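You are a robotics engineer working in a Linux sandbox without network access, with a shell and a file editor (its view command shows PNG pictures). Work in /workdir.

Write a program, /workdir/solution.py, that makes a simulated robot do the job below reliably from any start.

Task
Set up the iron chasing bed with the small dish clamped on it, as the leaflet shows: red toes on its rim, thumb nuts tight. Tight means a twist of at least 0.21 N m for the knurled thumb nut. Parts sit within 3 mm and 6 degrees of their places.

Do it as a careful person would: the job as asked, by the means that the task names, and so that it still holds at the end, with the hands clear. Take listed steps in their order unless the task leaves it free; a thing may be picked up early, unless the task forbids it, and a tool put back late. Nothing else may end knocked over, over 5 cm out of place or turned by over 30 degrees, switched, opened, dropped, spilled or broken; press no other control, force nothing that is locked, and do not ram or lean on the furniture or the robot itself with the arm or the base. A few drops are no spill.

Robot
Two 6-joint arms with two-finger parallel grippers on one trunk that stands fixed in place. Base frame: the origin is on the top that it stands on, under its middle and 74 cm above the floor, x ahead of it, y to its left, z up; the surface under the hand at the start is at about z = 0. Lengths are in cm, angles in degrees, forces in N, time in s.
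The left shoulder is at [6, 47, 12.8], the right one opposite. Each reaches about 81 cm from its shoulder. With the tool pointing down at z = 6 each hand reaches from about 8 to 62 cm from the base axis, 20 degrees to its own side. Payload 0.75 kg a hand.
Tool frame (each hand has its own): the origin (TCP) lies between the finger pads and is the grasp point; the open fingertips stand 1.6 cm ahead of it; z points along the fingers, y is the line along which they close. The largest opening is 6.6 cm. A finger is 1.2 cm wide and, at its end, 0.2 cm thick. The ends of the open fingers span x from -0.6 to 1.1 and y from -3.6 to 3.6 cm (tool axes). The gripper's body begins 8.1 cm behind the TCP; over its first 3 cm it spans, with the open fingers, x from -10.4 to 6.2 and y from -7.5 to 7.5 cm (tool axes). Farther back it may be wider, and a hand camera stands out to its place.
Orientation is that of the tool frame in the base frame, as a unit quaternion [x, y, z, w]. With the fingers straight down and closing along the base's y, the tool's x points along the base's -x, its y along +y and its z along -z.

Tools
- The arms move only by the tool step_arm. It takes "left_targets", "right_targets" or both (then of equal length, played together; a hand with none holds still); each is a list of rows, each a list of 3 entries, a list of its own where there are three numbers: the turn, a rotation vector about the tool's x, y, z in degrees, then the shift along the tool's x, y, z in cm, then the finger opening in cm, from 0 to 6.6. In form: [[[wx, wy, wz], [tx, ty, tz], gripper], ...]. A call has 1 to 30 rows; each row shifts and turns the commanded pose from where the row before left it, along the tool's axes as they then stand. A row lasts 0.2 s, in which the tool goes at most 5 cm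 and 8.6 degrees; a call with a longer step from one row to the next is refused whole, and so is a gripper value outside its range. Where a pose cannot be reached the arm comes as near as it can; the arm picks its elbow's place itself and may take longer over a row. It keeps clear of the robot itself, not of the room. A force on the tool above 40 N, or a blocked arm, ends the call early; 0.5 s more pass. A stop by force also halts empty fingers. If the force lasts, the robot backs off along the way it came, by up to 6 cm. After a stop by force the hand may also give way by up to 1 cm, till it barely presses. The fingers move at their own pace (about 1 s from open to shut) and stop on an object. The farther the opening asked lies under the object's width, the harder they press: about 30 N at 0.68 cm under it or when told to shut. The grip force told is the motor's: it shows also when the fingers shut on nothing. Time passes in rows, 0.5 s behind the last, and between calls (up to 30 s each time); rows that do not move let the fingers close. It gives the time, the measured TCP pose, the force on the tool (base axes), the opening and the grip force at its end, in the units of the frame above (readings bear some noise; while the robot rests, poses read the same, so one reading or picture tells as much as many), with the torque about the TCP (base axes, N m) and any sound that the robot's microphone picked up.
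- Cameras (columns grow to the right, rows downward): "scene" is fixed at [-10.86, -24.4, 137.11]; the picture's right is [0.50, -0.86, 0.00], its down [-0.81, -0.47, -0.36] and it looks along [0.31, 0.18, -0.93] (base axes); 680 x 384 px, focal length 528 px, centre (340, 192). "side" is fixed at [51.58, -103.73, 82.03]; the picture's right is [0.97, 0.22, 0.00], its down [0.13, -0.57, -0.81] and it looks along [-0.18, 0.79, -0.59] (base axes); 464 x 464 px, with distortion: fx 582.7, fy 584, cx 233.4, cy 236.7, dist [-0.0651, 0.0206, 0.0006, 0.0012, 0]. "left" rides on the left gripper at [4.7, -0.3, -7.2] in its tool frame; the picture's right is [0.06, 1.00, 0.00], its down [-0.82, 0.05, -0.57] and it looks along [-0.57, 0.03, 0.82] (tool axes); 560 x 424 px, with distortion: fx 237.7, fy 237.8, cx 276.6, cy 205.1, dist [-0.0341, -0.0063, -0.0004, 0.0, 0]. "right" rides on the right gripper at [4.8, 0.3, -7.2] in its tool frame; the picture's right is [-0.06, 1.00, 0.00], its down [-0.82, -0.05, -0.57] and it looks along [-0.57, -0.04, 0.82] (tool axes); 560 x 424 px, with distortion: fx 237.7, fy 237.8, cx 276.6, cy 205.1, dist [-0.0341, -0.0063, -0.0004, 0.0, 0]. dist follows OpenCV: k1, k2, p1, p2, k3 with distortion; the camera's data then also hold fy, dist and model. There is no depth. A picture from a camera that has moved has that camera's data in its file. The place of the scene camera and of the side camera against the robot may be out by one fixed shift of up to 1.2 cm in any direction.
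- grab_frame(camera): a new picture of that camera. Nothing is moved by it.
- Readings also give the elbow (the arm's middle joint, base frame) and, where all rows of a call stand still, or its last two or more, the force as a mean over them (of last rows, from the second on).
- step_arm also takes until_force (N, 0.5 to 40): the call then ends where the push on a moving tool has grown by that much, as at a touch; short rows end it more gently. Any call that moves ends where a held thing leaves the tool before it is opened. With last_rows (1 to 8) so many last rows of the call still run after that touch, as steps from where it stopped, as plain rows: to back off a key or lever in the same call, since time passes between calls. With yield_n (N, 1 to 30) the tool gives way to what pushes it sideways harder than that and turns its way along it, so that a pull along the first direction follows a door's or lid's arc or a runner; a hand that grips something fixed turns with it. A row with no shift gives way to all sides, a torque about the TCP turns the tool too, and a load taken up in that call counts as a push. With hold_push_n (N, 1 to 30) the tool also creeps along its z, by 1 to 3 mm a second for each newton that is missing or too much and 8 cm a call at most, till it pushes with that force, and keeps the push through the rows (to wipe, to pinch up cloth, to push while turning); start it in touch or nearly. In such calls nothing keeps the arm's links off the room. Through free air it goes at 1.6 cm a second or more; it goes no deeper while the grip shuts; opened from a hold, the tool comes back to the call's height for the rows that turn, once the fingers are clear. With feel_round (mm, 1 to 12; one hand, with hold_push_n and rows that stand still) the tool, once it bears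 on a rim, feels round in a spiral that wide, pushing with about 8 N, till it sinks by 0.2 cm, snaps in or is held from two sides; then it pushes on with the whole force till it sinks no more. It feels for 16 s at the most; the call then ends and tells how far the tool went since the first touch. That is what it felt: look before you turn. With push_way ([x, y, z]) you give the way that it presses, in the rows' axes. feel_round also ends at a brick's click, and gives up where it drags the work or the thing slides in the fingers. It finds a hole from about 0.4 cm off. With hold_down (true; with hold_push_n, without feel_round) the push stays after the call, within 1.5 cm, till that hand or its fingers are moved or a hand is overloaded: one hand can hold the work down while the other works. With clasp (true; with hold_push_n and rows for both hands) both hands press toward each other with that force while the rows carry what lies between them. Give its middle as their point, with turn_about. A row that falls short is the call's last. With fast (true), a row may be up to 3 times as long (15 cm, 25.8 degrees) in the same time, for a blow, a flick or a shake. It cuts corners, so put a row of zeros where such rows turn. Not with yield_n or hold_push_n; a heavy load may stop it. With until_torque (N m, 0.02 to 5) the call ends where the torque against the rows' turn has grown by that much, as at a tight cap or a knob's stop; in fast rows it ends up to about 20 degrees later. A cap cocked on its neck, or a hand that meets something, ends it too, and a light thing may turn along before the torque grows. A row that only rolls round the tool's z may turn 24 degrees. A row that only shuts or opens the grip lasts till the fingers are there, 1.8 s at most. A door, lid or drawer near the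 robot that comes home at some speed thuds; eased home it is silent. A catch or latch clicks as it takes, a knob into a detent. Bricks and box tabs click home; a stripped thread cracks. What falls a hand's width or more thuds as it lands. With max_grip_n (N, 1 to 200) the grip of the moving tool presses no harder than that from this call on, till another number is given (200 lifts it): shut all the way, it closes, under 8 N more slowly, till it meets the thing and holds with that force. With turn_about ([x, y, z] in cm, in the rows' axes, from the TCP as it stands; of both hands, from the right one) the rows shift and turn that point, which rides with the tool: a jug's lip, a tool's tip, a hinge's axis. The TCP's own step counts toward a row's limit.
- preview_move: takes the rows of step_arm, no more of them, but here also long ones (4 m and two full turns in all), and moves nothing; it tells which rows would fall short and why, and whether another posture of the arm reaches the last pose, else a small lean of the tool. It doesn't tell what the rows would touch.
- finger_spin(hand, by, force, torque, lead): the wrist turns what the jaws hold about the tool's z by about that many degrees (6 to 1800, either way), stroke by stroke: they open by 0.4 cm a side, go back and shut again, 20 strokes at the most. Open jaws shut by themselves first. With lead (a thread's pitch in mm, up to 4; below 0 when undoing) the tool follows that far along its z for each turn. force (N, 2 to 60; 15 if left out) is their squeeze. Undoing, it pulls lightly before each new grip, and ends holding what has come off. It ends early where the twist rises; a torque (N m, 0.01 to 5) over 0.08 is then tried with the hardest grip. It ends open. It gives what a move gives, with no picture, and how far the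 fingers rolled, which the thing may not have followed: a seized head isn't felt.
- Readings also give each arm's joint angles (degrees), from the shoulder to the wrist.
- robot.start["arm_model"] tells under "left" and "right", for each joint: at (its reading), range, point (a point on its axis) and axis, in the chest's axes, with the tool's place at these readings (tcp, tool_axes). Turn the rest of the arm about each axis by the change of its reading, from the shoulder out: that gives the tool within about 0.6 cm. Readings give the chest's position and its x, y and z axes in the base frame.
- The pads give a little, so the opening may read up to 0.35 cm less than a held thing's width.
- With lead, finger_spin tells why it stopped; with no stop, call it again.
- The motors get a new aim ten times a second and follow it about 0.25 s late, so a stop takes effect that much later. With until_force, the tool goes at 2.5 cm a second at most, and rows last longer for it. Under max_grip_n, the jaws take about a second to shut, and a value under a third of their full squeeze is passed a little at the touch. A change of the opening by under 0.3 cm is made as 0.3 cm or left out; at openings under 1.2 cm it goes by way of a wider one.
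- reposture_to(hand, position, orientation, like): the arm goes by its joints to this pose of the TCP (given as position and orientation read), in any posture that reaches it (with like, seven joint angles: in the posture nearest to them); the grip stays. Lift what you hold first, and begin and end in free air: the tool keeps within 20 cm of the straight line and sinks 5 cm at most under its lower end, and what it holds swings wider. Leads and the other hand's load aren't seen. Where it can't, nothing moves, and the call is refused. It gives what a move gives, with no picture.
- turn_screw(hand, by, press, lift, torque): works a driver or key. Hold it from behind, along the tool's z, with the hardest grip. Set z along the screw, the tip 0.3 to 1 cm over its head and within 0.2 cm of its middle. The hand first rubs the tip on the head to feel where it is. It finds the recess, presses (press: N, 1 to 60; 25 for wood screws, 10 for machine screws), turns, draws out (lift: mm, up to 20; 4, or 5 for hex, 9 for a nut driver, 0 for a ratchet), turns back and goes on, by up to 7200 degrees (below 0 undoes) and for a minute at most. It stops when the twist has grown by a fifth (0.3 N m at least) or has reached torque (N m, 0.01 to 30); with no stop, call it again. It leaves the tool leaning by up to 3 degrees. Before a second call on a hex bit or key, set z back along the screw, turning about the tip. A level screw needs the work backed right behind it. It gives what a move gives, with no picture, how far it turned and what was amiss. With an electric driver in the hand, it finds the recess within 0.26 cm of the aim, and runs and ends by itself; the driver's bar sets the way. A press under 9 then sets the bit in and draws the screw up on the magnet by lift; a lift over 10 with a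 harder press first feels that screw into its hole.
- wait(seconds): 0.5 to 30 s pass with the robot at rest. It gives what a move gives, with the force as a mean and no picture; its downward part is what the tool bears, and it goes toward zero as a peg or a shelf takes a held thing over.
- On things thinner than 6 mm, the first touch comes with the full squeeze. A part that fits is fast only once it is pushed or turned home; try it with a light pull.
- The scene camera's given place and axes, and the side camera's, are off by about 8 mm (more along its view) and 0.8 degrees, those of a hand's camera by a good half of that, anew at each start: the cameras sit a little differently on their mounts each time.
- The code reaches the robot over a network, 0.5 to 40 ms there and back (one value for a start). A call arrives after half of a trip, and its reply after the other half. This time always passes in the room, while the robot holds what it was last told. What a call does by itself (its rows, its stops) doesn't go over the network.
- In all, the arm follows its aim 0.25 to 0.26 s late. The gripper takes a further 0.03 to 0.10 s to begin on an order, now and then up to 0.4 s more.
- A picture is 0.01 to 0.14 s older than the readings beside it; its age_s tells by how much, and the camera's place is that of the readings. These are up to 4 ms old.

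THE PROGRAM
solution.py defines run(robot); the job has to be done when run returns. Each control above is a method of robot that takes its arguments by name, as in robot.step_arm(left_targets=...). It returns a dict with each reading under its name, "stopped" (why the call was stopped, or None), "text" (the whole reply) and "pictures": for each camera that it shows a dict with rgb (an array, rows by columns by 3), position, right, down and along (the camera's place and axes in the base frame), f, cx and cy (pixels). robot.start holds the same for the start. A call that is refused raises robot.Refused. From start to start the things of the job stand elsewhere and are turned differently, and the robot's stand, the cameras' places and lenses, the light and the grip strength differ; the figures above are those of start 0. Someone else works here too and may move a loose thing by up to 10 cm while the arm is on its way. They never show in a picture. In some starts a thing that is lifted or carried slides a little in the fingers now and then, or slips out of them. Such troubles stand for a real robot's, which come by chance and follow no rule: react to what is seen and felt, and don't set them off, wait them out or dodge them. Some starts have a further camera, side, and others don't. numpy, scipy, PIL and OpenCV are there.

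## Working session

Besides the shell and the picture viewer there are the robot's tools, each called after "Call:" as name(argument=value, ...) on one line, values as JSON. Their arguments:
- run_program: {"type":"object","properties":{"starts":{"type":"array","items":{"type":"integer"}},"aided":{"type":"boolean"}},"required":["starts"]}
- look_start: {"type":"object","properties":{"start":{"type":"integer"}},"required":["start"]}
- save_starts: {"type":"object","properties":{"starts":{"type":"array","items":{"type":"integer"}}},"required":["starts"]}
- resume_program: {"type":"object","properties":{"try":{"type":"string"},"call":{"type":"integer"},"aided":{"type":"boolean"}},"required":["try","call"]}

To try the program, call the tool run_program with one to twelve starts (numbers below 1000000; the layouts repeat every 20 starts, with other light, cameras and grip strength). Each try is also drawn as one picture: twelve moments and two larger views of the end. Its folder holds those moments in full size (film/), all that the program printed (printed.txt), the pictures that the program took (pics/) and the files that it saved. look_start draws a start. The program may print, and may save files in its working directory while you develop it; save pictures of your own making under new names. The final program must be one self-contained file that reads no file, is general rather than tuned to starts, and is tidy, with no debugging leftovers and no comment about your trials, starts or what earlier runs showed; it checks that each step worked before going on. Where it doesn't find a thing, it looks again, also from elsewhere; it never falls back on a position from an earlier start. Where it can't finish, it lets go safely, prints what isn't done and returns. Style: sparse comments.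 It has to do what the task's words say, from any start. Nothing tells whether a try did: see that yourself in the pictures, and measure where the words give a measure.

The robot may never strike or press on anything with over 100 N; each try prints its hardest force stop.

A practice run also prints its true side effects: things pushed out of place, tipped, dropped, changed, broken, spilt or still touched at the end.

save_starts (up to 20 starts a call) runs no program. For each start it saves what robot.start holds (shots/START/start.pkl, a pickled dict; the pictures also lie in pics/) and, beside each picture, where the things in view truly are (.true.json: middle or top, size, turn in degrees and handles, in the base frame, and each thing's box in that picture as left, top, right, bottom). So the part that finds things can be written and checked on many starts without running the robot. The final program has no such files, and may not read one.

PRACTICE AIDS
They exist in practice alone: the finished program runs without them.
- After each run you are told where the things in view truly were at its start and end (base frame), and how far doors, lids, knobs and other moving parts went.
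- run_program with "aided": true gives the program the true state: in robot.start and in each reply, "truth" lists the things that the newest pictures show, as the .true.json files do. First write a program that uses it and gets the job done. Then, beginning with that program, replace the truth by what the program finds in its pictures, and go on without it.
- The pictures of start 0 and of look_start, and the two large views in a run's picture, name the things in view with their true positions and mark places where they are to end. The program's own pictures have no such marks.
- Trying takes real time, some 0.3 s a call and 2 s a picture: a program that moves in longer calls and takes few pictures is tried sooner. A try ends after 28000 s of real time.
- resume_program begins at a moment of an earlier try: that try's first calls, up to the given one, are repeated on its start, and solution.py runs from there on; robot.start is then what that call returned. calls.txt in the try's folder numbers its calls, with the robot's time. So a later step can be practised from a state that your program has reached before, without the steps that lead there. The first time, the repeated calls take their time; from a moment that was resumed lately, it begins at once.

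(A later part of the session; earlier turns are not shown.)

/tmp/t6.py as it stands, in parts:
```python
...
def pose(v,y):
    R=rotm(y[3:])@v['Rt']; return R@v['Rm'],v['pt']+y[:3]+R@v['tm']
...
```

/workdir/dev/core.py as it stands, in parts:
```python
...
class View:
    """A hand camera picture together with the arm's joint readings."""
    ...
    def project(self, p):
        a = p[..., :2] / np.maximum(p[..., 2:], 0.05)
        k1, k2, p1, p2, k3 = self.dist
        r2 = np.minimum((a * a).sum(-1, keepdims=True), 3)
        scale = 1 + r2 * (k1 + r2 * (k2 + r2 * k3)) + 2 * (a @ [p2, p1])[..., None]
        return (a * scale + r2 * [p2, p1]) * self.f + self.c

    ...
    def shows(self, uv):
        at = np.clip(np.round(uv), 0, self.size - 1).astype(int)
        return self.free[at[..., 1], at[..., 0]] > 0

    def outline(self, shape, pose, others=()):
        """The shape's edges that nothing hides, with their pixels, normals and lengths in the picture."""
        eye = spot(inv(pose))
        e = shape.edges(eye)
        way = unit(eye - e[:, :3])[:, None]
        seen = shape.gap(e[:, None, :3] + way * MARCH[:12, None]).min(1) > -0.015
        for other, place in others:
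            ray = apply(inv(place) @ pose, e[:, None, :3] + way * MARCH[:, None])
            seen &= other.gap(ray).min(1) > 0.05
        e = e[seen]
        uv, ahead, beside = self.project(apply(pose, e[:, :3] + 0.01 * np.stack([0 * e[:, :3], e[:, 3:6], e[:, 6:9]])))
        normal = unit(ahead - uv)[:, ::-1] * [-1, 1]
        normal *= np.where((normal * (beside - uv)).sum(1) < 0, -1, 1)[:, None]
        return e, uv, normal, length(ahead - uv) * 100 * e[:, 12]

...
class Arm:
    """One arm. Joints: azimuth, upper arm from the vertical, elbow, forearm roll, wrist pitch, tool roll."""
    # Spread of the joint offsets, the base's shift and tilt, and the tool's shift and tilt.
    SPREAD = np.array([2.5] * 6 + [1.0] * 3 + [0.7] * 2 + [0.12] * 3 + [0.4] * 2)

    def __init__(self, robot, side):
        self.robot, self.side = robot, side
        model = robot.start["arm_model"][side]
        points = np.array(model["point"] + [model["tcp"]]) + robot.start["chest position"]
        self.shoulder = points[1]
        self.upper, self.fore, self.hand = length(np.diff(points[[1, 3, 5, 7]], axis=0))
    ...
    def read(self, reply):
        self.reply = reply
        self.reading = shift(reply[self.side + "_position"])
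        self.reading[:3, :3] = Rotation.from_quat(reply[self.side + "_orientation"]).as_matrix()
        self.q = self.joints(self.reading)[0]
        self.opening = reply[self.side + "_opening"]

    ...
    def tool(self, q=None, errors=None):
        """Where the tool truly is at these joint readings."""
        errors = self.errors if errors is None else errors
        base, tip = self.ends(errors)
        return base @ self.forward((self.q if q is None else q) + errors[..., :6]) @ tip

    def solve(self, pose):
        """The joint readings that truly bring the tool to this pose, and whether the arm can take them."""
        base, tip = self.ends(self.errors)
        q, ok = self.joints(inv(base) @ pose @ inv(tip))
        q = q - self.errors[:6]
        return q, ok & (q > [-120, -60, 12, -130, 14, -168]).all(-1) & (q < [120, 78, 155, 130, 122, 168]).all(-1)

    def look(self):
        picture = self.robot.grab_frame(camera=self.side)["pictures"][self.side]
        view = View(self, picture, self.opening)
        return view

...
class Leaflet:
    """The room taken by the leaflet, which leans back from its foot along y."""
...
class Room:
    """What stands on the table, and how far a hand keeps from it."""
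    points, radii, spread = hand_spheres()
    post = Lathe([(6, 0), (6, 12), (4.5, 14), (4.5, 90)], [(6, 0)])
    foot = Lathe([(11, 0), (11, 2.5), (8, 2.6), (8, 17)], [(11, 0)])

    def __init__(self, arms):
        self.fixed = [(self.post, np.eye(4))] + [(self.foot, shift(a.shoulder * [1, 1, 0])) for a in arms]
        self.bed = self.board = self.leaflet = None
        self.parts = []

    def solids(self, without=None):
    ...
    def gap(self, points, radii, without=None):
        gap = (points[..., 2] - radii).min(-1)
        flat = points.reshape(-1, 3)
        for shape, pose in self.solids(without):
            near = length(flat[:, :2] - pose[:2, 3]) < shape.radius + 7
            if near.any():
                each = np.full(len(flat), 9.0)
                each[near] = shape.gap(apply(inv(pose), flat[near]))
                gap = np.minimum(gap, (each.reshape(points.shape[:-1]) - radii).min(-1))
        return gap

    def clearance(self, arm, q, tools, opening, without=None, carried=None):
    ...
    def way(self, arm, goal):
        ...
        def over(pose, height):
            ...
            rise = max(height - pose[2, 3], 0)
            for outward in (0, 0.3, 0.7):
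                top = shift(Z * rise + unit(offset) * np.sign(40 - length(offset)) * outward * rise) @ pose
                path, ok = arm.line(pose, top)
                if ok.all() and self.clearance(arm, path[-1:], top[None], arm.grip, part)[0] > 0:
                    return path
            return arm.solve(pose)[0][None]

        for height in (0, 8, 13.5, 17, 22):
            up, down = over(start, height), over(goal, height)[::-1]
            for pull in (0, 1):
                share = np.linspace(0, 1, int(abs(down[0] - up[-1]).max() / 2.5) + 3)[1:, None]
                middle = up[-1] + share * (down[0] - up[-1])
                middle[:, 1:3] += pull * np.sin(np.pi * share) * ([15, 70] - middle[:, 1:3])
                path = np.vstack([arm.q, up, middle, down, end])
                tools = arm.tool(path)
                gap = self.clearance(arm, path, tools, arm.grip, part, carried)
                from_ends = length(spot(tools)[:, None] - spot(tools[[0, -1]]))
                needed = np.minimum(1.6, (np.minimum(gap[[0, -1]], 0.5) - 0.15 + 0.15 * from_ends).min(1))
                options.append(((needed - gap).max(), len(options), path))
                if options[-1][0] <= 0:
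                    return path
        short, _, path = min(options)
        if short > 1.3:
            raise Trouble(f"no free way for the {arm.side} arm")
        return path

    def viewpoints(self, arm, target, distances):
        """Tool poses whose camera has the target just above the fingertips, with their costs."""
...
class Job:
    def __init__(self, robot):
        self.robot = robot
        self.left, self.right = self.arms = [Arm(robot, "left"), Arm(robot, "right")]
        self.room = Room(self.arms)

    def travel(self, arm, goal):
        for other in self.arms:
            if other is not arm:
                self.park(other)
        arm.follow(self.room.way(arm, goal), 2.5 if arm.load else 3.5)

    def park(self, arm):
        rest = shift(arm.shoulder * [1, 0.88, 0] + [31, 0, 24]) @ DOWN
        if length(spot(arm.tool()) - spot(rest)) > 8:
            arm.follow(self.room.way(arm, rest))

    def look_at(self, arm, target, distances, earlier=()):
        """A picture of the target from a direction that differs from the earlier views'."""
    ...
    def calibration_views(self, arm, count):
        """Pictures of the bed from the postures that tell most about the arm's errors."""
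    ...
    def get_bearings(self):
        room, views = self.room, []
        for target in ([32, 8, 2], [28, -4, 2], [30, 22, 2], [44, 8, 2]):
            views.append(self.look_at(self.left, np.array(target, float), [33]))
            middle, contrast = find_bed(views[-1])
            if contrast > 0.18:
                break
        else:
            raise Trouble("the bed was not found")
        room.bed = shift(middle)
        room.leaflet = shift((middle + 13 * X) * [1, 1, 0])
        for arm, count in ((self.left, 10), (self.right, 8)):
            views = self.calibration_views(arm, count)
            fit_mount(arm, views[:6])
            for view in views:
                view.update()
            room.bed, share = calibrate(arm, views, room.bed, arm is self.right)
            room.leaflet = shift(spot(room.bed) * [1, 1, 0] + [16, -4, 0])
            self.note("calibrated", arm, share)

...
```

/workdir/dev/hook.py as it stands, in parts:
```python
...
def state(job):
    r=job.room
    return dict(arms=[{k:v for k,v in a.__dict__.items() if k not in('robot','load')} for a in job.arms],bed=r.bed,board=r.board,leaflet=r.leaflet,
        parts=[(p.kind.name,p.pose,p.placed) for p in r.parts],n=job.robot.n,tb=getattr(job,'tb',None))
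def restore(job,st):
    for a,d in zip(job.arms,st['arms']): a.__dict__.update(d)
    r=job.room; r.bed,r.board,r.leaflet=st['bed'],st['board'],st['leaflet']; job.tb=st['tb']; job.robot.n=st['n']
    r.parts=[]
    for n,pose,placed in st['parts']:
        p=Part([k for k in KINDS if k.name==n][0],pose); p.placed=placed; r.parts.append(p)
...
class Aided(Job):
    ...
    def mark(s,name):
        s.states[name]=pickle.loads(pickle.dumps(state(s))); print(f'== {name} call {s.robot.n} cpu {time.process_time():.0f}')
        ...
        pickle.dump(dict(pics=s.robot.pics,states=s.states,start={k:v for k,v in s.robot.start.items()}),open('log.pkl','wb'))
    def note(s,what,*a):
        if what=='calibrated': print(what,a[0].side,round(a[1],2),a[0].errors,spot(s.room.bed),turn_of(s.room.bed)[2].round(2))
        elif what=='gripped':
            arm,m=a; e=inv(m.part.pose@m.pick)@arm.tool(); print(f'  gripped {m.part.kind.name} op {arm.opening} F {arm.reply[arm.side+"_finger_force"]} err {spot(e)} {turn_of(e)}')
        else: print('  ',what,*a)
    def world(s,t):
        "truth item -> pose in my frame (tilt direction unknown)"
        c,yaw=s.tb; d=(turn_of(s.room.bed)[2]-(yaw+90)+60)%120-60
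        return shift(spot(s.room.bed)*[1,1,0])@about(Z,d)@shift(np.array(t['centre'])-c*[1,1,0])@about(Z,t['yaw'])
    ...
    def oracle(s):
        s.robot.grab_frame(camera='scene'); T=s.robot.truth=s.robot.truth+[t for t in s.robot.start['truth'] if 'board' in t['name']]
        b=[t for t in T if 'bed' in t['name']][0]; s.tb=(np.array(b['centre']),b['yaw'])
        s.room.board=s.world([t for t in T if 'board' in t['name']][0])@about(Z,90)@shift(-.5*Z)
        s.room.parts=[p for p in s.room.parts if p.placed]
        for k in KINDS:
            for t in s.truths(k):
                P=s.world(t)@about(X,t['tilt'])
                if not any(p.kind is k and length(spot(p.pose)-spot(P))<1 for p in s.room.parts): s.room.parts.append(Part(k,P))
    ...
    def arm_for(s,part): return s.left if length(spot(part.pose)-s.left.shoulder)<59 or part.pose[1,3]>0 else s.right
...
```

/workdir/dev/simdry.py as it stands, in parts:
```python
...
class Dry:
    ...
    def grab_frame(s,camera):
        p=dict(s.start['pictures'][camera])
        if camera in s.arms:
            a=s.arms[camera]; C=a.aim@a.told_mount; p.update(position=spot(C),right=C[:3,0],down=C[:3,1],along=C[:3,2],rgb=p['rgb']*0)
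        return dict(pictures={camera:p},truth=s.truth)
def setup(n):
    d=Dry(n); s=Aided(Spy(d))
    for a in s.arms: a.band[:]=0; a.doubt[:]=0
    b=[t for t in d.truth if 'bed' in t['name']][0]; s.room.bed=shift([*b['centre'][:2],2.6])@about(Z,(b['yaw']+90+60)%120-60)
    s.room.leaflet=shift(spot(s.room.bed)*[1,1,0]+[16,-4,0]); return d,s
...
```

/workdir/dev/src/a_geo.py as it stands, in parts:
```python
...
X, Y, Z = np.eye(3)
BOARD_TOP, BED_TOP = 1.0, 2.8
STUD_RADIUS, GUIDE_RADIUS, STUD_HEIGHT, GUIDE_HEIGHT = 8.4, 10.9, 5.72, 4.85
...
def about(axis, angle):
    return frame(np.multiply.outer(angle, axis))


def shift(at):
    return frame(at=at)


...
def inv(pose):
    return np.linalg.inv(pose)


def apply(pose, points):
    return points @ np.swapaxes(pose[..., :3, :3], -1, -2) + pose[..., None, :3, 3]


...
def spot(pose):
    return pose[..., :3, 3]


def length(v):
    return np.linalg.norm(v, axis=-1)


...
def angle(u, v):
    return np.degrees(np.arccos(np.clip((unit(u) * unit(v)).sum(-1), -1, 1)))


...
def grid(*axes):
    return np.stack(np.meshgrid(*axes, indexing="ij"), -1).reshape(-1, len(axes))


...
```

```bash
cd /workdir; python3 - <<'E'
import re
def sub(f,a,b):
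    s=open(f).read(); assert a in s,(f,a); open(f,'w').write(s.replace(a,b))
s=open('dev/src/g_room.py').read()
a=s.index("        for height in (0, 8, 13.5, 17, 22):"); b=s.index("        short, _, path = min(options)")
s=s[:a]+'''        near = length(spot(start) - spot(goal)) < 6
        lifts = [(over(start, height), over(goal, height)[::-1]) for height in (0, 9, 13.5, 17, 22)[not near:]]
        bulges = np.random.default_rng(0).normal(size=(60, 6)) * [12, 15, 20, 25, 15, 25]
        for bulge in bulges * np.minimum(np.arange(60) / 20, 1)[:, None]:
            for up, down in lifts:
                share = np.linspace(0, 1, int((abs(down[0] - up[-1]) + 2 * abs(bulge)).max() / 2.5) + 3)[1:, None]
                middle = np.clip(up[-1] + share * (down[0] - up[-1]) + np.sin(np.pi * share) * bulge, *arm.LIMITS)
                path = np.vstack([arm.q, up, middle, down, end])
                tools = arm.tool(path)
                gap = self.clearance(arm, path, tools, arm.grip, part, carried)
                from_ends = length(spot(tools)[:, None] - spot(tools[[0, -1]]))
                needed = np.minimum(1.6, (np.minimum(gap[[0, -1]], 0.5) - 0.15 + 0.15 * from_ends).min(1))
                options.append(((needed - gap).max(), len(options), path))
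                if options[-1][0] <= 0.01 * len(options):
                    return path
'''+s[b:]
s=s.replace("        self.parts = []\n","        self.parts, self.floor = [], TALLEST\n").replace("gap = (points[..., 2] - radii).min(-1)","gap = (points[..., 2] - radii).min(-1) - self.floor")
s=s.replace('"""What stands on the table, and how far a hand keeps from it."""','"""What stands on the table, and how far a hand keeps from it. The floor is raised while parts are missing."""')
open('dev/src/g_room.py','w').write(s)
sub('dev/src/a_geo.py','BOARD_TOP, BED_TOP = 1.0, 2.8','BOARD_TOP, BED_TOP, TALLEST = 1.0, 2.8, 4.7')
sub('dev/src/d_arm.py',"(q > [-120, -60, 12, -130, 14, -168]).all(-1) & (q < [120, 78, 155, 130, 122, 168]).all(-1)","((q > self.LIMITS[0]) & (q < self.LIMITS[1])).all(-1)")
sub('dev/src/d_arm.py',"    # Spread of","    LIMITS = np.array([[-120, -60, 12, -130, 14, -168], [120, 78, 155, 130, 122, 168]])\n    # Spread of")
sub('dev/src/d_arm.py',"        view = View(self, picture, self.opening)\n        return view","        self.view = View(self, picture, self.opening)\n        return self.view")
sub('dev/src/c_view.py',"    def outline(",'''    def cover(self, points, cameras=None):
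        """How well the points are seen, from 0 to 1, by this camera or by one like it at other poses."""
        cameras = self.pose if cameras is None else cameras
        local, rays = apply(inv(cameras), points), spot(cameras)[..., None, :] - points
        seen = self.shows(self.project(local)) & (local[..., 2] > 4) & (angle(rays, Z) < 55)
        return seen * np.minimum(27 / length(rays), 1) ** 2

    def outline(''')
sub('dev/src/h_job.py',"    def note(",'''    def arm_near(self, point):
        return self.left if point[1] > 0 else self.right

    def survey(self, points, views):
        """Adds pictures until every point has been seen well twice."""
        need = np.maximum(1.7 - sum(view.cover(points) for view in views), 0) * np.ones(len(points))
        near = np.exp(-(length(points[:, None] - points) / 6) ** 2)
        for arm in sorted(self.arms, key=lambda a: -a.tool()[0, 3] * 0):
            mine = np.array([self.arm_near(p) is arm for p in points])
            while (urgency := near @ need * mine * (need > 0.5)).max() > 3:
                target = urgency.argmax()
                tools, cost = self.room.viewpoints(arm, points[target], (22, 28))
                tools, cost = tools[cost.argsort()[:300]], np.sort(cost)[:300]
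                cameras = tools @ arm.mount
                for view in views:
                    cost += np.maximum(12 - length(spot(cameras) - spot(view.pose)), 0)
                gain = np.minimum(arm.view.cover(points, cameras), need).sum(1) / (1 + cost / 15)
                if len(tools):
                    self.travel(arm, tools[gain.argmax()])
                    views.append(arm.look())
                    need = np.maximum(need - views[-1].cover(points), 0)
                need[near[target] > 0.7] -= 0.6
                need = np.maximum(need, 0)

    def table(self):
        """The spots within reach where a part could lie."""
        points = grid(np.arange(5, 60, 2.0), np.arange(-48, 53, 2.0), [1.5])
        reach = np.min([length((points - arm.shoulder)[:, :2]) for arm in self.arms], 0)
        hidden = [shape.gap(apply(inv(pose), points)) < 1 for shape, pose in self.room.fixed + [(Leaflet(), self.room.leaflet)]]
        return points[(reach > 13) & (reach < 64) & ~np.any(hidden, 0)]

    def note(''')
sub('dev/src/h_job.py',"            views = self.calibration_views(arm, count)\n","            views = self.calibration_views(arm, count)\n            self.views += views\n")
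sub('dev/src/h_job.py',"        self.room = Room(self.arms)\n","        self.room, self.views = Room(self.arms), []\n")
sub('dev/hook.py',"if k not in('robot','load')","if k not in('robot','load','view')")
sub('dev/hook.py',"        s.room.parts=[p for p in s.room.parts if p.placed]\n","        s.room.parts=[p for p in s.room.parts if p.placed]; s.room.floor=0\n")
sub('dev/hook.py',"s.robot.grab_frame(camera='scene'); T=s.robot.truth=s.robot.truth+[t for t in s.robot.start['truth'] if 'board' in t['name']]","s.robot.grab_frame(camera='scene'); T=s.robot.truth=s.robot.truth+[t for t in s.robot.start['truth'] if not any(t['name']==u['name'] and length(np.subtract(t['centre'],u['centre']))<.5 for u in s.robot.truth) and ('board' in t['name'] or 'leaf' in t['name'])]")
sub('dev/hook.py',"s.room.board=s.world([t for t in T if 'board' in t['name']][0])@about(Z,90)@shift(-.5*Z)","s.room.board=s.world(([t for t in T if 'board' in t['name']]+[dict(centre=b['centre'][:2]+[.5],yaw=-90)])[0])@about(Z,90)@shift(-.5*Z)")
sub('dev/hook.py',"r=job.room; r.bed,","r=job.room; r.floor=0; r.bed,")
E
cat > dev/run5.py <<'E'

@guarded
def run(s):
    s.get_bearings(); s.mark('calibrated'); s.robot.tag='survey'; n=len(s.views); s.survey(s.table(),s.views); print('survey views',len(s.views)-n); s.mark('surveyed')
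    s.park(s.right); s.park(s.left); s.oracle(); s.mark('oracle')
    parts=sorted(s.room.parts,key=lambda p:(s.arm_for(p) is s.left,p.pose[1,3]))
    for part in parts:
        s.robot.tag='inspect '+part.kind.name; s.robot.meta=dict(at=spot(part.pose).copy()); vs=[]
        try:
            for i in range(2): vs.append(s.look_at(s.arm_for(part),spot(part.pose),[15+part.shape.radius*(1.5 if part.shape.radius>4 else 0)],vs))
        except Trouble as e: print('TROUBLE',e)
    s.mark('end')
E
dev/mk.sh; cat dev/core.py dev/hook.py dev/run5.py > solution.py
cat > /tmp/dry5.py <<'E'
import sys; sys.path.insert(0,'/workdir/dev')
from simdry import *
for n in map(int,sys.argv[1:]):
    d,s=setup(n); t=time.time(); views=[]
    for a in s.arms: views+=s.calibration_views(a,10 if a is s.left else 8)
    k=len(views); P=s.table(); s.survey(P,views); c=sum(v.cover(P) for v in views); print(n,len(views)-k,time.time()-t,d.rows,len(P),(c<1).sum(),P[c<.7][:,:2].tolist())
E
python3 /tmp/dry5.py 0 1 13
```

```text
0 12 1.548496961593628 720 1208 3 []
1 11 1.7610771656036377 723 1125 1 []
13 10 1.4096946716308594 640 1097 7 []
```

Call:
run_program(starts=[102,103,105,107,109,110,112,113,116,117], aided=true)

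```text
start 102: the program ran to its end; ended at 242 s after 115 calls; force stops 0; side effects: none; picture: runs/010_start102/film.png
truly, at the start (base frame, cm): iron chasing bed middle [31.0, 2.5, 4.7], turned -90.0 degrees; round steel stake middle [42.6, -36.5, 1.5], turned 67.0 degrees; wooden backing ring middle [39.5, -18.0, 1.8], turned -90.0 degrees; small scribed dish middle [27.3, 32.2, 2.0], turned -100.0 degrees; clamp pillar middle [14.4, 11.7, 1.8], turned 155.0 degrees; red-toed clamp finger middle [27.4, -20.0, 1.5], turned 163.0 degrees; clamp pillar middle [12.5, -1.6, 0.9], turned 94.0 degrees; red-toed clamp finger middle [46.9, -29.4, 0.9], turned -90.0 degrees; clamp pillar middle [14.6, 25.9, 1.8], turned 95.0 degrees; red-toed clamp finger middle [32.5, -29.0, 1.5], turned 88.0 degrees; knurled thumb nut middle [19.7, -22.6, 1.9], turned 105.0 degrees; knurled thumb nut middle [18.1, -36.9, 1.3], turned 179.0 degrees; knurled thumb nut middle [12.8, -15.5, 0.9], turned 62.0 degrees; beige felt board middle [31.0, 2.5, 0.5], turned -90.0 degrees; leaflet middle [57.9, 4.0, 13.3], turned -90.0 degrees
truly, at the end (base frame, cm): iron chasing bed middle [31.0, 2.5, 4.7], turned -90.0 degrees; round steel stake middle [42.6, -36.5, 1.5], turned 67.0 degrees; wooden backing ring middle [39.5, -18.0, 1.8], turned -90.0 degrees; small scribed dish middle [27.3, 32.2, 2.0], turned -100.0 degrees; clamp pillar middle [14.4, 11.7, 1.8], turned 155.0 degrees; red-toed clamp finger middle [27.4, -20.0, 1.5], turned 163.0 degrees; clamp pillar middle [12.5, -1.6, 0.9], turned 94.0 degrees; red-toed clamp finger middle [46.9, -29.4, 0.9], turned -90.0 degrees; clamp pillar middle [14.6, 25.9, 1.8], turned 95.0 degrees; red-toed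 clamp finger middle [32.5, -29.0, 1.5], turned 88.0 degrees; knurled thumb nut middle [19.7, -22.6, 1.9], turned 105.0 degrees; knurled thumb nut middle [18.1, -36.9, 1.3], turned 179.0 degrees; knurled thumb nut middle [12.8, -15.5, 0.9], turned 62.0 degrees; beige felt board middle [31.0, 2.5, 0.5], turned -90.0 degrees; leaflet middle [57.9, 4.0, 13.3], turned -90.0 degrees
calibrated left 0.62 [ 0.1  -0.46 -0.47 -1.43 -3.36  3.09 -0.05  0.12 -0.02 -0.1   0.54  0.    0.02  0.16 -0.04 -0.4 ] [31.91  2.45  2.8 ] -0.4
calibrated right 0.64 [-0.21  0.32  0.06 -1.03 -0.75  1.28  0.24  0.15  0.14  0.1  -0.26 -0.02  0.06  0.2  -0.15 -0.35] [31.91  2.45  2.8 ] -0.4
== calibrated call 44 cpu 4
survey views 9
== surveyed call 64 cpu 5
== oracle call 66 cpu 5
== end call 115 cpu 7

start 103: the program ran to its end; ended at 263 s after 122 calls; force stops 0; side effects: none; picture: runs/010_start103/film.png
truly, at the start (base frame, cm): iron chasing bed middle [36.4, 7.5, 4.7], turned -90.0 degrees; round steel stake middle [45.1, -22.5, 1.8], turned 135.0 degrees; wooden backing ring middle [44.9, -13.0, 1.8], turned -90.0 degrees; small scribed dish middle [39.5, 41.2, 2.0], turned 175.0 degrees; clamp pillar middle [18.5, 26.7, 0.9], turned -90.0 degrees; red-toed clamp finger middle [34.4, -17.3, 1.5], turned -132.0 degrees; clamp pillar middle [19.2, 14.4, 0.9], turned 85.0 degrees; red-toed clamp finger middle [39.6, -29.7, 1.5], turned -137.0 degrees; clamp pillar middle [30.6, 30.0, 2.8], turned 104.0 degrees; red-toed clamp finger middle [33.8, -23.5, 1.5], turned 180.0 degrees; knurled thumb nut middle [16.6, -8.9, 0.9], turned 21.0 degrees; knurled thumb nut middle [18.9, -28.6, 0.9], turned -170.0 degrees; knurled thumb nut middle [26.6, -29.7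, 1.9], turned 88.0 degrees; beige felt board middle [36.4, 7.5, 0.5], turned -90.0 degrees; leaflet middle [64.3, 7.1, 13.3], turned -90.0 degrees
truly, at the end (base frame, cm): iron chasing bed middle [36.4, 7.5, 4.7], turned -90.0 degrees; round steel stake middle [45.1, -22.5, 1.8], turned 135.0 degrees; wooden backing ring middle [44.9, -13.0, 1.8], turned -90.0 degrees; small scribed dish middle [39.5, 41.2, 2.0], turned 175.0 degrees; clamp pillar middle [18.5, 26.7, 0.9], turned -90.0 degrees; red-toed clamp finger middle [34.4, -17.3, 1.5], turned -132.0 degrees; clamp pillar middle [19.2, 14.4, 0.9], turned 85.0 degrees; red-toed clamp finger middle [39.6, -29.7, 1.5], turned -137.0 degrees; clamp pillar middle [30.6, 30.0, 2.8], turned 104.0 degrees; red-toed clamp finger middle [33.8, -23.5, 1.5], turned 180.0 degrees; knurled thumb nut middle [16.6, -8.9, 0.9], turned 21.0 degrees; knurled thumb nut middle [18.9, -28.6, 0.9], turned -170.0 degrees; knurled thumb nut middle [26.6, -29.7, 1.9], turned 88.0 degrees
calibrated left 0.49 [ 0.29  0.1  -0.12 -2.16 -1.27  2.49  0.01  0.08  0.15 -0.12  0.02 -0.03  0.02  0.18  0.2  -0.41] [36.65  7.16  2.8 ] -0.59
calibrated right 0.6 [-0.1   0.81 -0.4  -1.24  1.36 -2.43  0.09  0.02  0.05  0.28 -0.23 -0.07  0.04  0.14 -0.1  -0.42] [36.65  7.16  2.8 ] -0.59
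== calibrated call 41 cpu 4
survey views 12
== surveyed call 71 cpu 6
== oracle call 73 cpu 6
== end call 122 cpu 8

start 105: the program ran to its end; ended at 249 s after 117 calls; force stops 0; side effects: none; picture: runs/010_start105/film.png
truly, at the start (base frame, cm): iron chasing bed middle [31.5, 5.7, 4.7], turned -90.0 degrees; round steel stake middle [45.2, -33.1, 1.5], turned 43.0 degrees; wooden backing ring middle [39.7, -13.5, 1.8], turned 14.0 degrees; small scribed dish middle [37.0, 29.7, 2.0], turned -90.0 degrees; clamp pillar middle [12.9, 22.1, 1.8], turned 164.0 degrees; red-toed clamp finger middle [28.9, -12.3, 1.5], turned 180.0 degrees; clamp pillar middle [10.7, 17.7, 1.8], turned -79.0 degrees; red-toed clamp finger middle [31.4, -30.6, 1.5], turned -62.0 degrees; clamp pillar middle [23.3, 41.0, 2.8], turned -81.0 degrees; red-toed clamp finger middle [28.3, -22.7, 1.5], turned 123.0 degrees; knurled thumb nut middle [12.7, -14.3, 0.9], turned -57.0 degrees; knurled thumb nut middle [15.4, -2.7, 1.0], turned -26.0 degrees; knurled thumb nut middle [11.9, 2.5, 0.9], turned 168.0 degrees; beige felt board middle [31.5, 5.7, 0.5], turned -90.0 degrees; leaflet middle [58.2, 0.9, 13.3], turned -91.0 degrees
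truly, at the end (base frame, cm): iron chasing bed middle [31.5, 5.7, 4.7], turned -90.0 degrees; round steel stake middle [45.2, -33.1, 1.5], turned 43.0 degrees; wooden backing ring middle [39.7, -13.5, 1.8], turned 14.0 degrees; small scribed dish middle [37.0, 29.7, 2.0], turned -90.0 degrees; clamp pillar middle [12.9, 22.1, 1.8], turned 164.0 degrees; red-toed clamp finger middle [28.9, -12.3, 1.5], turned 180.0 degrees; clamp pillar middle [10.7, 17.7, 1.8], turned -79.0 degrees; red-toed clamp finger middle [31.4, -30.6, 1.5], turned -62.0 degrees; clamp pillar middle [23.3, 41.0, 2.8], turned -81.0 degrees; red-toed clamp finger middle [28.3, -22.7, 1.5], turned 123.0 degrees; knurled thumb nut middle [12.7, -14.3, 0.9], turned -57.0 degrees; knurled thumb nut middle [15.4, -2.7, 1.0], turned -26.0 degrees; knurled thumb nut middle [11.9, 2.5, 0.9], turned 168.0 degrees; beige felt board middle [31.5, 5.7, 0.5], turned -90.0 degrees
calibrated left 0.57 [-0.43  0.57 -0.14  2.99 -0.98  0.79 -0.08 -0.02  0.1  -0.1  -0.39  0.08 -0.04  0.16  0.11 -0.38] [32.02  6.11  2.8 ] 0.44
calibrated right 0.58 [ 0.25  0.57 -0.25  0.18  0.75  1.52  1.1   0.22  0.02  0.29 -0.35  0.06 -0.01  0.15 -0.1  -0.23] [32.02  6.11  2.8 ] 0.44
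== calibrated call 43 cpu 4
survey views 10
== surveyed call 66 cpu 5
== oracle call 68 cpu 5
== end call 117 cpu 7

start 107: the program ran to its end; ended at 255 s after 117 calls; force stops 0; side effects: none; picture: runs/010_start107/film.png
truly, at the start (base frame, cm): iron chasing bed middle [31.0, 2.5, 4.7], turned -90.0 degrees; round steel stake middle [43.9, -26.6, 1.8], turned 67.0 degrees; wooden backing ring middle [39.5, -18.0, 1.8], turned -90.0 degrees; small scribed dish middle [31.5, 31.6, 2.0], turned 33.0 degrees; clamp pillar middle [18.7, 26.5, 2.8], turned 145.0 degrees; red-toed clamp finger middle [27.5, -21.3, 1.5], turned -167.0 degrees; clamp pillar middle [19.0, 37.3, 2.8], turned -107.0 degrees; red-toed clamp finger middle [42.1, -36.2, 1.3], turned -103.0 degrees; clamp pillar middle [13.1, 24.4, 1.8], turned -166.0 degrees; red-toed clamp finger middle [31.6, -29.7, 1.5], turned 123.0 degrees; knurled thumb nut middle [14.4, -9.4, 0.9], turned -26.0 degrees; knurled thumb nut middle [15.0, -1.1, 1.0], turned 110.0 degrees; knurled thumb nut middle [24.0, -29.7, 1.9], turned 21.0 degrees; beige felt board middle [31.0, 2.5, 0.5], turned -90.0 degrees; leaflet middle [59.3, 0.7, 13.3], turned -90.0 degrees
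truly, at the end (base frame, cm): iron chasing bed middle [31.0, 2.5, 4.7], turned -90.0 degrees; round steel stake middle [43.9, -26.6, 1.8], turned 67.0 degrees; wooden backing ring middle [39.5, -18.0, 1.8], turned -90.0 degrees; small scribed dish middle [31.5, 31.6, 2.0], turned 33.0 degrees; clamp pillar middle [18.7, 26.5, 2.8], turned 145.0 degrees; red-toed clamp finger middle [27.5, -21.3, 1.5], turned -167.0 degrees; clamp pillar middle [19.0, 37.3, 2.8], turned -107.0 degrees; red-toed clamp finger middle [42.1, -36.2, 1.3], turned -103.0 degrees; clamp pillar middle [13.1, 24.4, 1.8], turned -166.0 degrees; red-toed clamp finger middle [31.6, -29.7, 1.5], turned 123.0 degrees; knurled thumb nut middle [14.4, -9.4, 0.9], turned -26.0 degrees; knurled thumb nut middle [15.0, -1.1, 1.0], turned 110.0 degrees; knurled thumb nut middle [24.0, -29.7, 1.9], turned 21.0 degrees; beige felt board middle [31.0, 2.5, 0.5], turned -90.0 degrees
calibrated left 0.49 [-0.22  0.18 -0.86  1.22 -3.29 -3.53 -0.08  0.05 -0.08 -0.16  0.3  -0.11  0.07  0.14  0.13 -0.36] [32.5   2.64  2.8 ] 0.13
calibrated right 0.52 [-0.85  0.01  0.22  2.6  -0.   -1.1   1.52 -0.1   0.09  0.23 -0.26 -0.06 -0.    0.17 -0.21 -0.38] [32.5   2.64  2.8 ] 0.13
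== calibrated call 44 cpu 4
survey views 9
== surveyed call 66 cpu 5
== oracle call 68 cpu 6
== end call 117 cpu 7

start 109: the program ran to its end; ended at 240 s after 116 calls; force stops 0; side effects: none; picture: runs/010_start109/film.png
truly, at the start (base frame, cm): iron chasing bed middle [31.6, 10.0, 4.7], turned -98.0 degrees; round steel stake middle [47.1, -28.2, 1.4], turned 107.0 degrees; wooden backing ring middle [39.5, -18.0, 1.8], turned -90.0 degrees; small scribed dish middle [40.7, 33.2, 2.0], turned -96.0 degrees; clamp pillar middle [15.0, 15.8, 1.8], turned -96.0 degrees; red-toed clamp finger middle [28.4, -15.5, 1.5], turned 180.0 degrees; clamp pillar middle [12.4, 10.3, 1.8], turned 174.0 degrees; red-toed clamp finger middle [27.1, -20.0, 1.5], turned -14.0 degrees; clamp pillar middle [17.9, 39.1, 2.8], turned 5.0 degrees; red-toed clamp finger middle [35.6, -33.1, 1.5], turned 17.0 degrees; knurled thumb nut middle [10.5, -17.2, 0.9], turned -5.0 degrees; knurled thumb nut middle [19.5, -30.8, 1.9], turned 162.0 degrees; knurled thumb nut middle [14.4, -35.3, 0.9], turned 112.0 degrees; beige felt board middle [31.0, 2.5, 0.5], turned -90.0 degrees; leaflet middle [59.0, 0.5, 13.3], turned -93.0 degrees
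truly, at the end (base frame, cm): iron chasing bed middle [31.6, 10.0, 4.7], turned -98.0 degrees; round steel stake middle [47.1, -28.2, 1.4], turned 107.0 degrees; wooden backing ring middle [39.5, -18.0, 1.8], turned -90.0 degrees; small scribed dish middle [40.7, 33.2, 2.0], turned -96.0 degrees; clamp pillar middle [15.0, 15.8, 1.8], turned -96.0 degrees; red-toed clamp finger middle [28.4, -15.5, 1.5], turned 180.0 degrees; clamp pillar middle [12.4, 10.3, 1.8], turned 174.0 degrees; red-toed clamp finger middle [27.1, -20.0, 1.5], turned -14.0 degrees; clamp pillar middle [17.9, 39.1, 2.8], turned 5.0 degrees; red-toed clamp finger middle [35.6, -33.1, 1.5], turned 17.0 degrees; knurled thumb nut middle [10.5, -17.2, 0.9], turned -5.0 degrees; knurled thumb nut middle [19.5, -30.8, 1.9], turned 162.0 degrees; knurled thumb nut middle [14.4, -35.3, 0.9], turned 112.0 degrees; beige felt board middle [31.0, 2.5, 0.5], turned -90.0 degrees
calibrated left 0.51 [-0.35  0.2  -0.27  2.54 -4.5  -2.24 -0.12  0.04  0.07  0.31 -0.1   0.08  0.03  0.12  0.14 -0.45] [33.53 10.36  2.8 ] -6.97
calibrated right 0.51 [ 0.98  0.45 -0.22 -0.61 -0.11 -3.18  2.61 -0.01  0.08  0.11 -0.24  0.09  0.06  0.17 -0.07 -0.63] [33.53 10.36  2.8 ] -6.97
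== calibrated call 43 cpu 4
survey views 10
== surveyed call 65 cpu 6
== oracle call 67 cpu 6
== end call 116 cpu 8

start 110: the program ran to its end; ended at 244 s after 118 calls; force stops 0; side effects: none; picture: runs/010_start110/film.png
truly, at the start (base frame, cm): iron chasing bed middle [31.0, 2.5, 4.7], turned -90.0 degrees; round steel stake middle [28.9, -13.3, 1.8], turned -88.0 degrees; wooden backing ring middle [39.5, -18.0, 1.8], turned -90.0 degrees; small scribed dish middle [32.9, 31.2, 2.0], turned 140.0 degrees; clamp pillar middle [13.1, 12.6, 1.8], turned 126.0 degrees; red-toed clamp finger middle [36.6, -35.8, 1.3], turned -155.0 degrees; clamp pillar middle [12.7, 18.8, 1.8], turned 107.0 degrees; red-toed clamp finger middle [36.7, -29.0, 1.5], turned 151.0 degrees; clamp pillar middle [16.4, 32.9, 2.8], turned 24.0 degrees; red-toed clamp finger middle [47.2, -26.5, 1.1], turned -136.0 degrees; knurled thumb nut middle [16.9, -19.6, 1.9], turned -44.0 degrees; knurled thumb nut middle [13.7, -29.8, 0.9], turned 63.0 degrees; knurled thumb nut middle [13.8, -6.1, 0.9], turned 31.0 degrees; beige felt board middle [31.0, 2.5, 0.5], turned -90.0 degrees; leaflet middle [58.8, 4.3, 13.3], turned -90.0 degrees
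truly, at the end (base frame, cm): iron chasing bed middle [31.0, 2.5, 4.7], turned -90.0 degrees; round steel stake middle [28.9, -13.3, 1.8], turned -88.0 degrees; wooden backing ring middle [39.5, -18.0, 1.8], turned -90.0 degrees; small scribed dish middle [32.9, 31.2, 2.0], turned 140.0 degrees; clamp pillar middle [13.1, 12.6, 1.8], turned 126.0 degrees; red-toed clamp finger middle [32.2, -40.1, 0.5], turned -166.0 degrees; clamp pillar middle [12.7, 18.8, 1.8], turned 107.0 degrees; red-toed clamp finger middle [36.7, -29.0, 1.5], turned 151.0 degrees; clamp pillar middle [16.4, 32.9, 2.8], turned 24.0 degrees; red-toed clamp finger middle [47.2, -26.5, 1.1], turned -136.0 degrees; knurled thumb nut middle [16.9, -19.6, 1.9], turned -44.0 degrees; knurled thumb nut middle [13.7, -29.8, 0.9], turned 63.0 degrees; knurled thumb nut middle [13.8, -6.1, 0.9], turned 31.0 degrees; beige felt board middle [31.0, 2.5, 0.5], turned -90.0 degrees
calibrated left 0.58 [-0.01 -0.15  0.44  0.04  0.14 -2.38  0.01 -0.02  0.23 -0.01  0.02 -0.08 -0.08  0.11  0.14 -0.44] [30.82  2.46  2.8 ] -0.08
calibrated right 0.63 [-1.47  0.29 -0.04  4.1   0.29 -0.27 -0.33 -0.39  0.06  0.47 -0.3  -0.05 -0.06  0.26 -0.12 -0.42] [30.82  2.46  2.8 ] -0.08
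== calibrated call 41 cpu 4
survey views 10
== surveyed call 67 cpu 5
== oracle call 69 cpu 5
== end call 118 cpu 7

start 112: the program ran to its end; ended at 248 s after 120 calls; force stops 0; side effects: none; picture: runs/010_start112/film.png
truly, at the start (base frame, cm): iron chasing bed middle [35.3, 12.5, 4.7], turned -90.0 degrees; round steel stake middle [35.5, -11.7, 1.8], turned -155.0 degrees; wooden backing ring middle [46.0, -9.4, 1.8], turned 103.0 degrees; small scribed dish middle [38.1, 36.7, 2.0], turned -171.0 degrees; clamp pillar middle [15.5, 18.4, 1.8], turned -62.0 degrees; red-toed clamp finger middle [47.1, -20.4, 1.5], turned 168.0 degrees; clamp pillar middle [24.2, 28.2, 2.8], turned 37.0 degrees; red-toed clamp finger middle [35.1, -24.4, 1.5], turned 39.0 degrees; clamp pillar middle [24.2, 45.4, 2.8], turned -73.0 degrees; red-toed clamp finger middle [45.5, -26.3, 1.2], turned -130.0 degrees; knurled thumb nut middle [21.6, -5.9, 1.9], turned 49.0 degrees; knurled thumb nut middle [27.8, -29.8, 0.9], turned 69.0 degrees; knurled thumb nut middle [16.5, -21.0, 0.9], turned 110.0 degrees; beige felt board middle [35.3, 12.5, 0.5], turned -90.0 degrees; leaflet middle [64.7, 2.3, 13.3], turned -90.0 degrees
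truly, at the end (base frame, cm): iron chasing bed middle [35.3, 12.5, 4.7], turned -90.0 degrees; round steel stake middle [35.5, -11.7, 1.8], turned -155.0 degrees; wooden backing ring middle [46.0, -9.4, 1.8], turned 103.0 degrees; small scribed dish middle [38.1, 36.7, 2.0], turned -171.0 degrees; clamp pillar middle [15.5, 18.4, 1.8], turned -62.0 degrees; red-toed clamp finger middle [47.1, -20.4, 1.5], turned 168.0 degrees; clamp pillar middle [24.2, 28.2, 2.8], turned 37.0 degrees; red-toed clamp finger middle [35.1, -24.4, 1.5], turned 39.0 degrees; clamp pillar middle [24.2, 45.4, 2.8], turned -73.0 degrees; red-toed clamp finger middle [45.5, -26.3, 1.2], turned -130.0 degrees; knurled thumb nut middle [21.6, -5.9, 1.9], turned 49.0 degrees; knurled thumb nut middle [27.8, -29.8, 0.9], turned 69.0 degrees; knurled thumb nut middle [16.5, -21.0, 0.9], turned 110.0 degrees; beige felt board middle [35.3, 12.5, 0.5], turned -90.0 degrees
calibrated left 0.56 [-0.22  0.13 -0.23  1.31  2.03 -2.24  0.03 -0.1  -0.04 -0.   -0.1   0.03  0.05  0.12  0.14 -0.39] [34.74 12.53  2.8 ] 0.09
calibrated right 0.51 [ 0.4   0.58 -0.92  1.01 -3.36 -3.63 -1.44 -0.57 -0.17  0.35 -0.27  0.07  0.09  0.07 -0.23 -0.49] [34.74 12.53  2.8 ] 0.09
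== calibrated call 42 cpu 4
survey views 11
== surveyed call 69 cpu 6
== oracle call 71 cpu 6
== end call 120 cpu 8

start 113: the program ran to its end; ended at 232 s after 113 calls; force stops 0; side effects: none; picture: runs/010_start113/film.png
truly, at the start (base frame, cm): iron chasing bed middle [29.0, 12.3, 4.7], turned 86.0 degrees; round steel stake middle [36.2, -19.3, 1.8], turned 33.0 degrees; wooden backing ring middle [38.8, -10.4, 1.8], turned -92.0 degrees; small scribed dish middle [36.0, 39.4, 2.0], turned -164.0 degrees; clamp pillar middle [19.0, 32.7, 2.8], turned -12.0 degrees; red-toed clamp finger middle [29.3, -13.2, 1.5], turned -45.0 degrees; clamp pillar middle [23.6, 38.0, 2.8], turned -152.0 degrees; red-toed clamp finger middle [30.5, -28.6, 1.1], turned 140.0 degrees; clamp pillar middle [18.1, 44.1, 2.8], turned -56.0 degrees; red-toed clamp finger middle [38.0, -28.3, 1.3], turned 55.0 degrees; knurled thumb nut middle [17.8, -26.4, 1.9], turned -17.0 degrees; knurled thumb nut middle [10.9, -8.5, 0.9], turned -148.0 degrees; knurled thumb nut middle [13.2, -18.4, 0.9], turned -175.0 degrees; beige felt board middle [30.9, 10.4, 0.5], turned -92.0 degrees; leaflet middle [59.3, 8.1, 13.3], turned -90.0 degrees
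truly, at the end (base frame, cm): iron chasing bed middle [29.0, 12.3, 4.7], turned 86.0 degrees; round steel stake middle [36.2, -19.3, 1.8], turned 33.0 degrees; wooden backing ring middle [38.8, -10.4, 1.8], turned -92.0 degrees; small scribed dish middle [36.0, 39.4, 2.0], turned -164.0 degrees; clamp pillar middle [19.0, 32.7, 2.8], turned -12.0 degrees; red-toed clamp finger middle [29.3, -13.2, 1.5], turned -45.0 degrees; clamp pillar middle [23.6, 38.0, 2.8], turned -152.0 degrees; red-toed clamp finger middle [30.5, -28.6, 1.1], turned 140.0 degrees; clamp pillar middle [18.1, 44.1, 2.8], turned -56.0 degrees; red-toed clamp finger middle [38.0, -28.3, 1.3], turned 55.0 degrees; knurled thumb nut middle [17.8, -26.4, 1.9], turned -17.0 degrees; knurled thumb nut middle [10.9, -8.5, 0.9], turned -148.0 degrees; knurled thumb nut middle [13.2, -18.4, 0.9], turned -175.0 degrees; beige felt board middle [30.9, 10.4, 0.5], turned -92.0 degrees
calibrated left 0.6 [ 0.04 -0.08  0.1  -0.45  1.17 -0.31  0.04 -0.05  0.04 -0.22  0.   -0.09 -0.05  0.14 -0.04 -0.33] [28.54 12.17  2.8 ] 55.3
calibrated right 0.51 [-1.44 -0.35  0.29  2.48 -1.15  0.13 -1.49 -0.11  0.07  0.03 -0.11 -0.13  0.07 -0.09  0.76 -0.28] [28.54 12.17  2.8 ] 55.3
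== calibrated call 43 cpu 4
survey views 8
== surveyed call 62 cpu 5
== oracle call 64 cpu 5
== end call 113 cpu 7

start 116: the program ran to its end; ended at 246 s after 119 calls; force stops 0; side effects: none; picture: runs/010_start116/film.png
truly, at the start (base frame, cm): iron chasing bed middle [36.0, 7.5, 4.7], turned -90.0 degrees; round steel stake middle [50.6, -21.9, 1.8], turned 34.0 degrees; wooden backing ring middle [44.5, -13.0, 1.8], turned -90.0 degrees; small scribed dish middle [42.1, 38.3, 2.0], turned -50.0 degrees; clamp pillar middle [24.8, 33.1, 2.8], turned 131.0 degrees; red-toed clamp finger middle [37.1, -11.4, 1.5], turned -86.0 degrees; clamp pillar middle [29.2, 37.3, 2.8], turned 76.0 degrees; red-toed clamp finger middle [40.3, -31.8, 0.5], turned -1.0 degrees; clamp pillar middle [19.5, 12.9, 1.8], turned -44.0 degrees; red-toed clamp finger middle [36.1, -25.8, 1.5], turned -88.0 degrees; knurled thumb nut middle [25.9, -21.2, 1.9], turned 66.0 degrees; knurled thumb nut middle [19.3, 4.8, 1.3], turned 73.0 degrees; knurled thumb nut middle [23.8, -27.4, 1.9], turned 31.0 degrees; beige felt board middle [36.0, 7.5, 0.5], turned -90.0 degrees; leaflet middle [64.3, 6.5, 13.3], turned -92.0 degrees
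truly, at the end (base frame, cm): iron chasing bed middle [36.0, 7.5, 4.7], turned -90.0 degrees; round steel stake middle [50.6, -21.9, 1.8], turned 34.0 degrees; wooden backing ring middle [44.5, -13.0, 1.8], turned -90.0 degrees; small scribed dish middle [42.1, 38.3, 2.0], turned -50.0 degrees; clamp pillar middle [24.8, 33.1, 2.8], turned 131.0 degrees; red-toed clamp finger middle [37.1, -11.4, 1.5], turned -86.0 degrees; clamp pillar middle [29.2, 37.3, 2.8], turned 76.0 degrees; red-toed clamp finger middle [40.3, -31.8, 0.5], turned -1.0 degrees; clamp pillar middle [19.5, 12.9, 1.8], turned -44.0 degrees; red-toed clamp finger middle [36.1, -25.8, 1.5], turned -88.0 degrees; knurled thumb nut middle [25.9, -21.2, 1.9], turned 66.0 degrees; knurled thumb nut middle [19.3, 4.8, 1.3], turned 73.0 degrees; knurled thumb nut middle [23.8, -27.4, 1.9], turned 31.0 degrees; beige felt board middle [36.0, 7.5, 0.5], turned -90.0 degrees; leaflet middle [64.3, 6.5, 13.3], turned -92.0 degrees
calibrated left 0.62 [-0.33  0.   -0.03  1.57 -1.13  1.75 -0.07 -0.01  0.04 -0.03  0.04 -0.07  0.22  0.01  3.77  3.9 ] [36.33  7.72  2.8 ] 0.08
calibrated right 0.07 [-2.29  7.2  -4.17 10.85  1.02 -0.32  0.85  0.27 -1.21 -0.46  0.18 -0.22 -0.01 -0.02 -0.41 -0.88] [36.33  7.72  2.8 ] 0.08
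== calibrated call 42 cpu 4
survey views 11
== surveyed call 68 cpu 6
== oracle call 70 cpu 6
== end call 119 cpu 8

start 117: the program ran to its end; ended at 253 s after 121 calls; force stops 0; side effects: none; picture: runs/010_start117/film.png
truly, at the start (base frame, cm): iron chasing bed middle [37.6, 8.5, 4.7], turned 5.0 degrees; round steel stake middle [48.4, -31.2, 1.5], turned -23.0 degrees; wooden backing ring middle [44.5, -13.0, 1.8], turned -90.0 degrees; small scribed dish middle [42.3, 35.7, 2.0], turned 138.0 degrees; clamp pillar middle [27.1, 42.1, 2.8], turned 122.0 degrees; red-toed clamp finger middle [32.5, -11.4, 1.5], turned -5.0 degrees; clamp pillar middle [22.3, 30.0, 2.8], turned 72.0 degrees; red-toed clamp finger middle [36.8, -23.2, 1.5], turned 32.0 degrees; clamp pillar middle [22.3, 43.6, 2.8], turned 83.0 degrees; red-toed clamp finger middle [36.3, -30.1, 1.5], turned 115.0 degrees; knurled thumb nut middle [20.0, 1.5, 1.0], turned -170.0 degrees; knurled thumb nut middle [18.1, -9.0, 0.9], turned -26.0 degrees; knurled thumb nut middle [17.0, -15.6, 0.9], turned -46.0 degrees; beige felt board middle [36.0, 7.5, 0.5], turned -90.0 degrees; leaflet middle [63.5, 7.5, 13.3], turned -90.0 degrees
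truly, at the end (base frame, cm): iron chasing bed middle [37.6, 8.5, 4.7], turned 5.0 degrees; round steel stake middle [48.4, -31.2, 1.5], turned -23.0 degrees; wooden backing ring middle [44.5, -13.0, 1.8], turned -90.0 degrees; small scribed dish middle [42.3, 35.7, 2.0], turned 138.0 degrees; clamp pillar middle [27.1, 42.1, 2.8], turned 122.0 degrees; red-toed clamp finger middle [32.5, -11.4, 1.5], turned -5.0 degrees; clamp pillar middle [22.3, 30.0, 2.8], turned 72.0 degrees; red-toed clamp finger middle [36.8, -23.2, 1.5], turned 32.0 degrees; clamp pillar middle [22.3, 43.6, 2.8], turned 83.0 degrees; red-toed clamp finger middle [36.3, -30.1, 1.5], turned 115.0 degrees; knurled thumb nut middle [20.0, 1.5, 1.0], turned -170.0 degrees; knurled thumb nut middle [18.1, -9.0, 0.9], turned -26.0 degrees; knurled thumb nut middle [17.0, -15.6, 0.9], turned -46.0 degrees; beige felt board middle [36.0, 7.5, 0.5], turned -90.0 degrees
calibrated left 0.6 [-0.31  0.04 -0.22  1.53  0.77 -0.4  -0.03 -0.06  0.05 -0.09  0.22  0.04 -0.05  0.15  0.04 -0.3 ] [37.47  8.61  2.8 ] -25.19
calibrated right 0.57 [-0.24  0.55 -0.19  0.17  1.84 -2.55  0.33  0.19  0.16  0.04 -0.31  0.03 -0.05  0.18 -0.1  -0.42] [37.47  8.61  2.8 ] -25.19
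== calibrated call 42 cpu 4
survey views 12
== surveyed call 70 cpu 6
== oracle call 72 cpu 6
== end call 121 cpu 8
```

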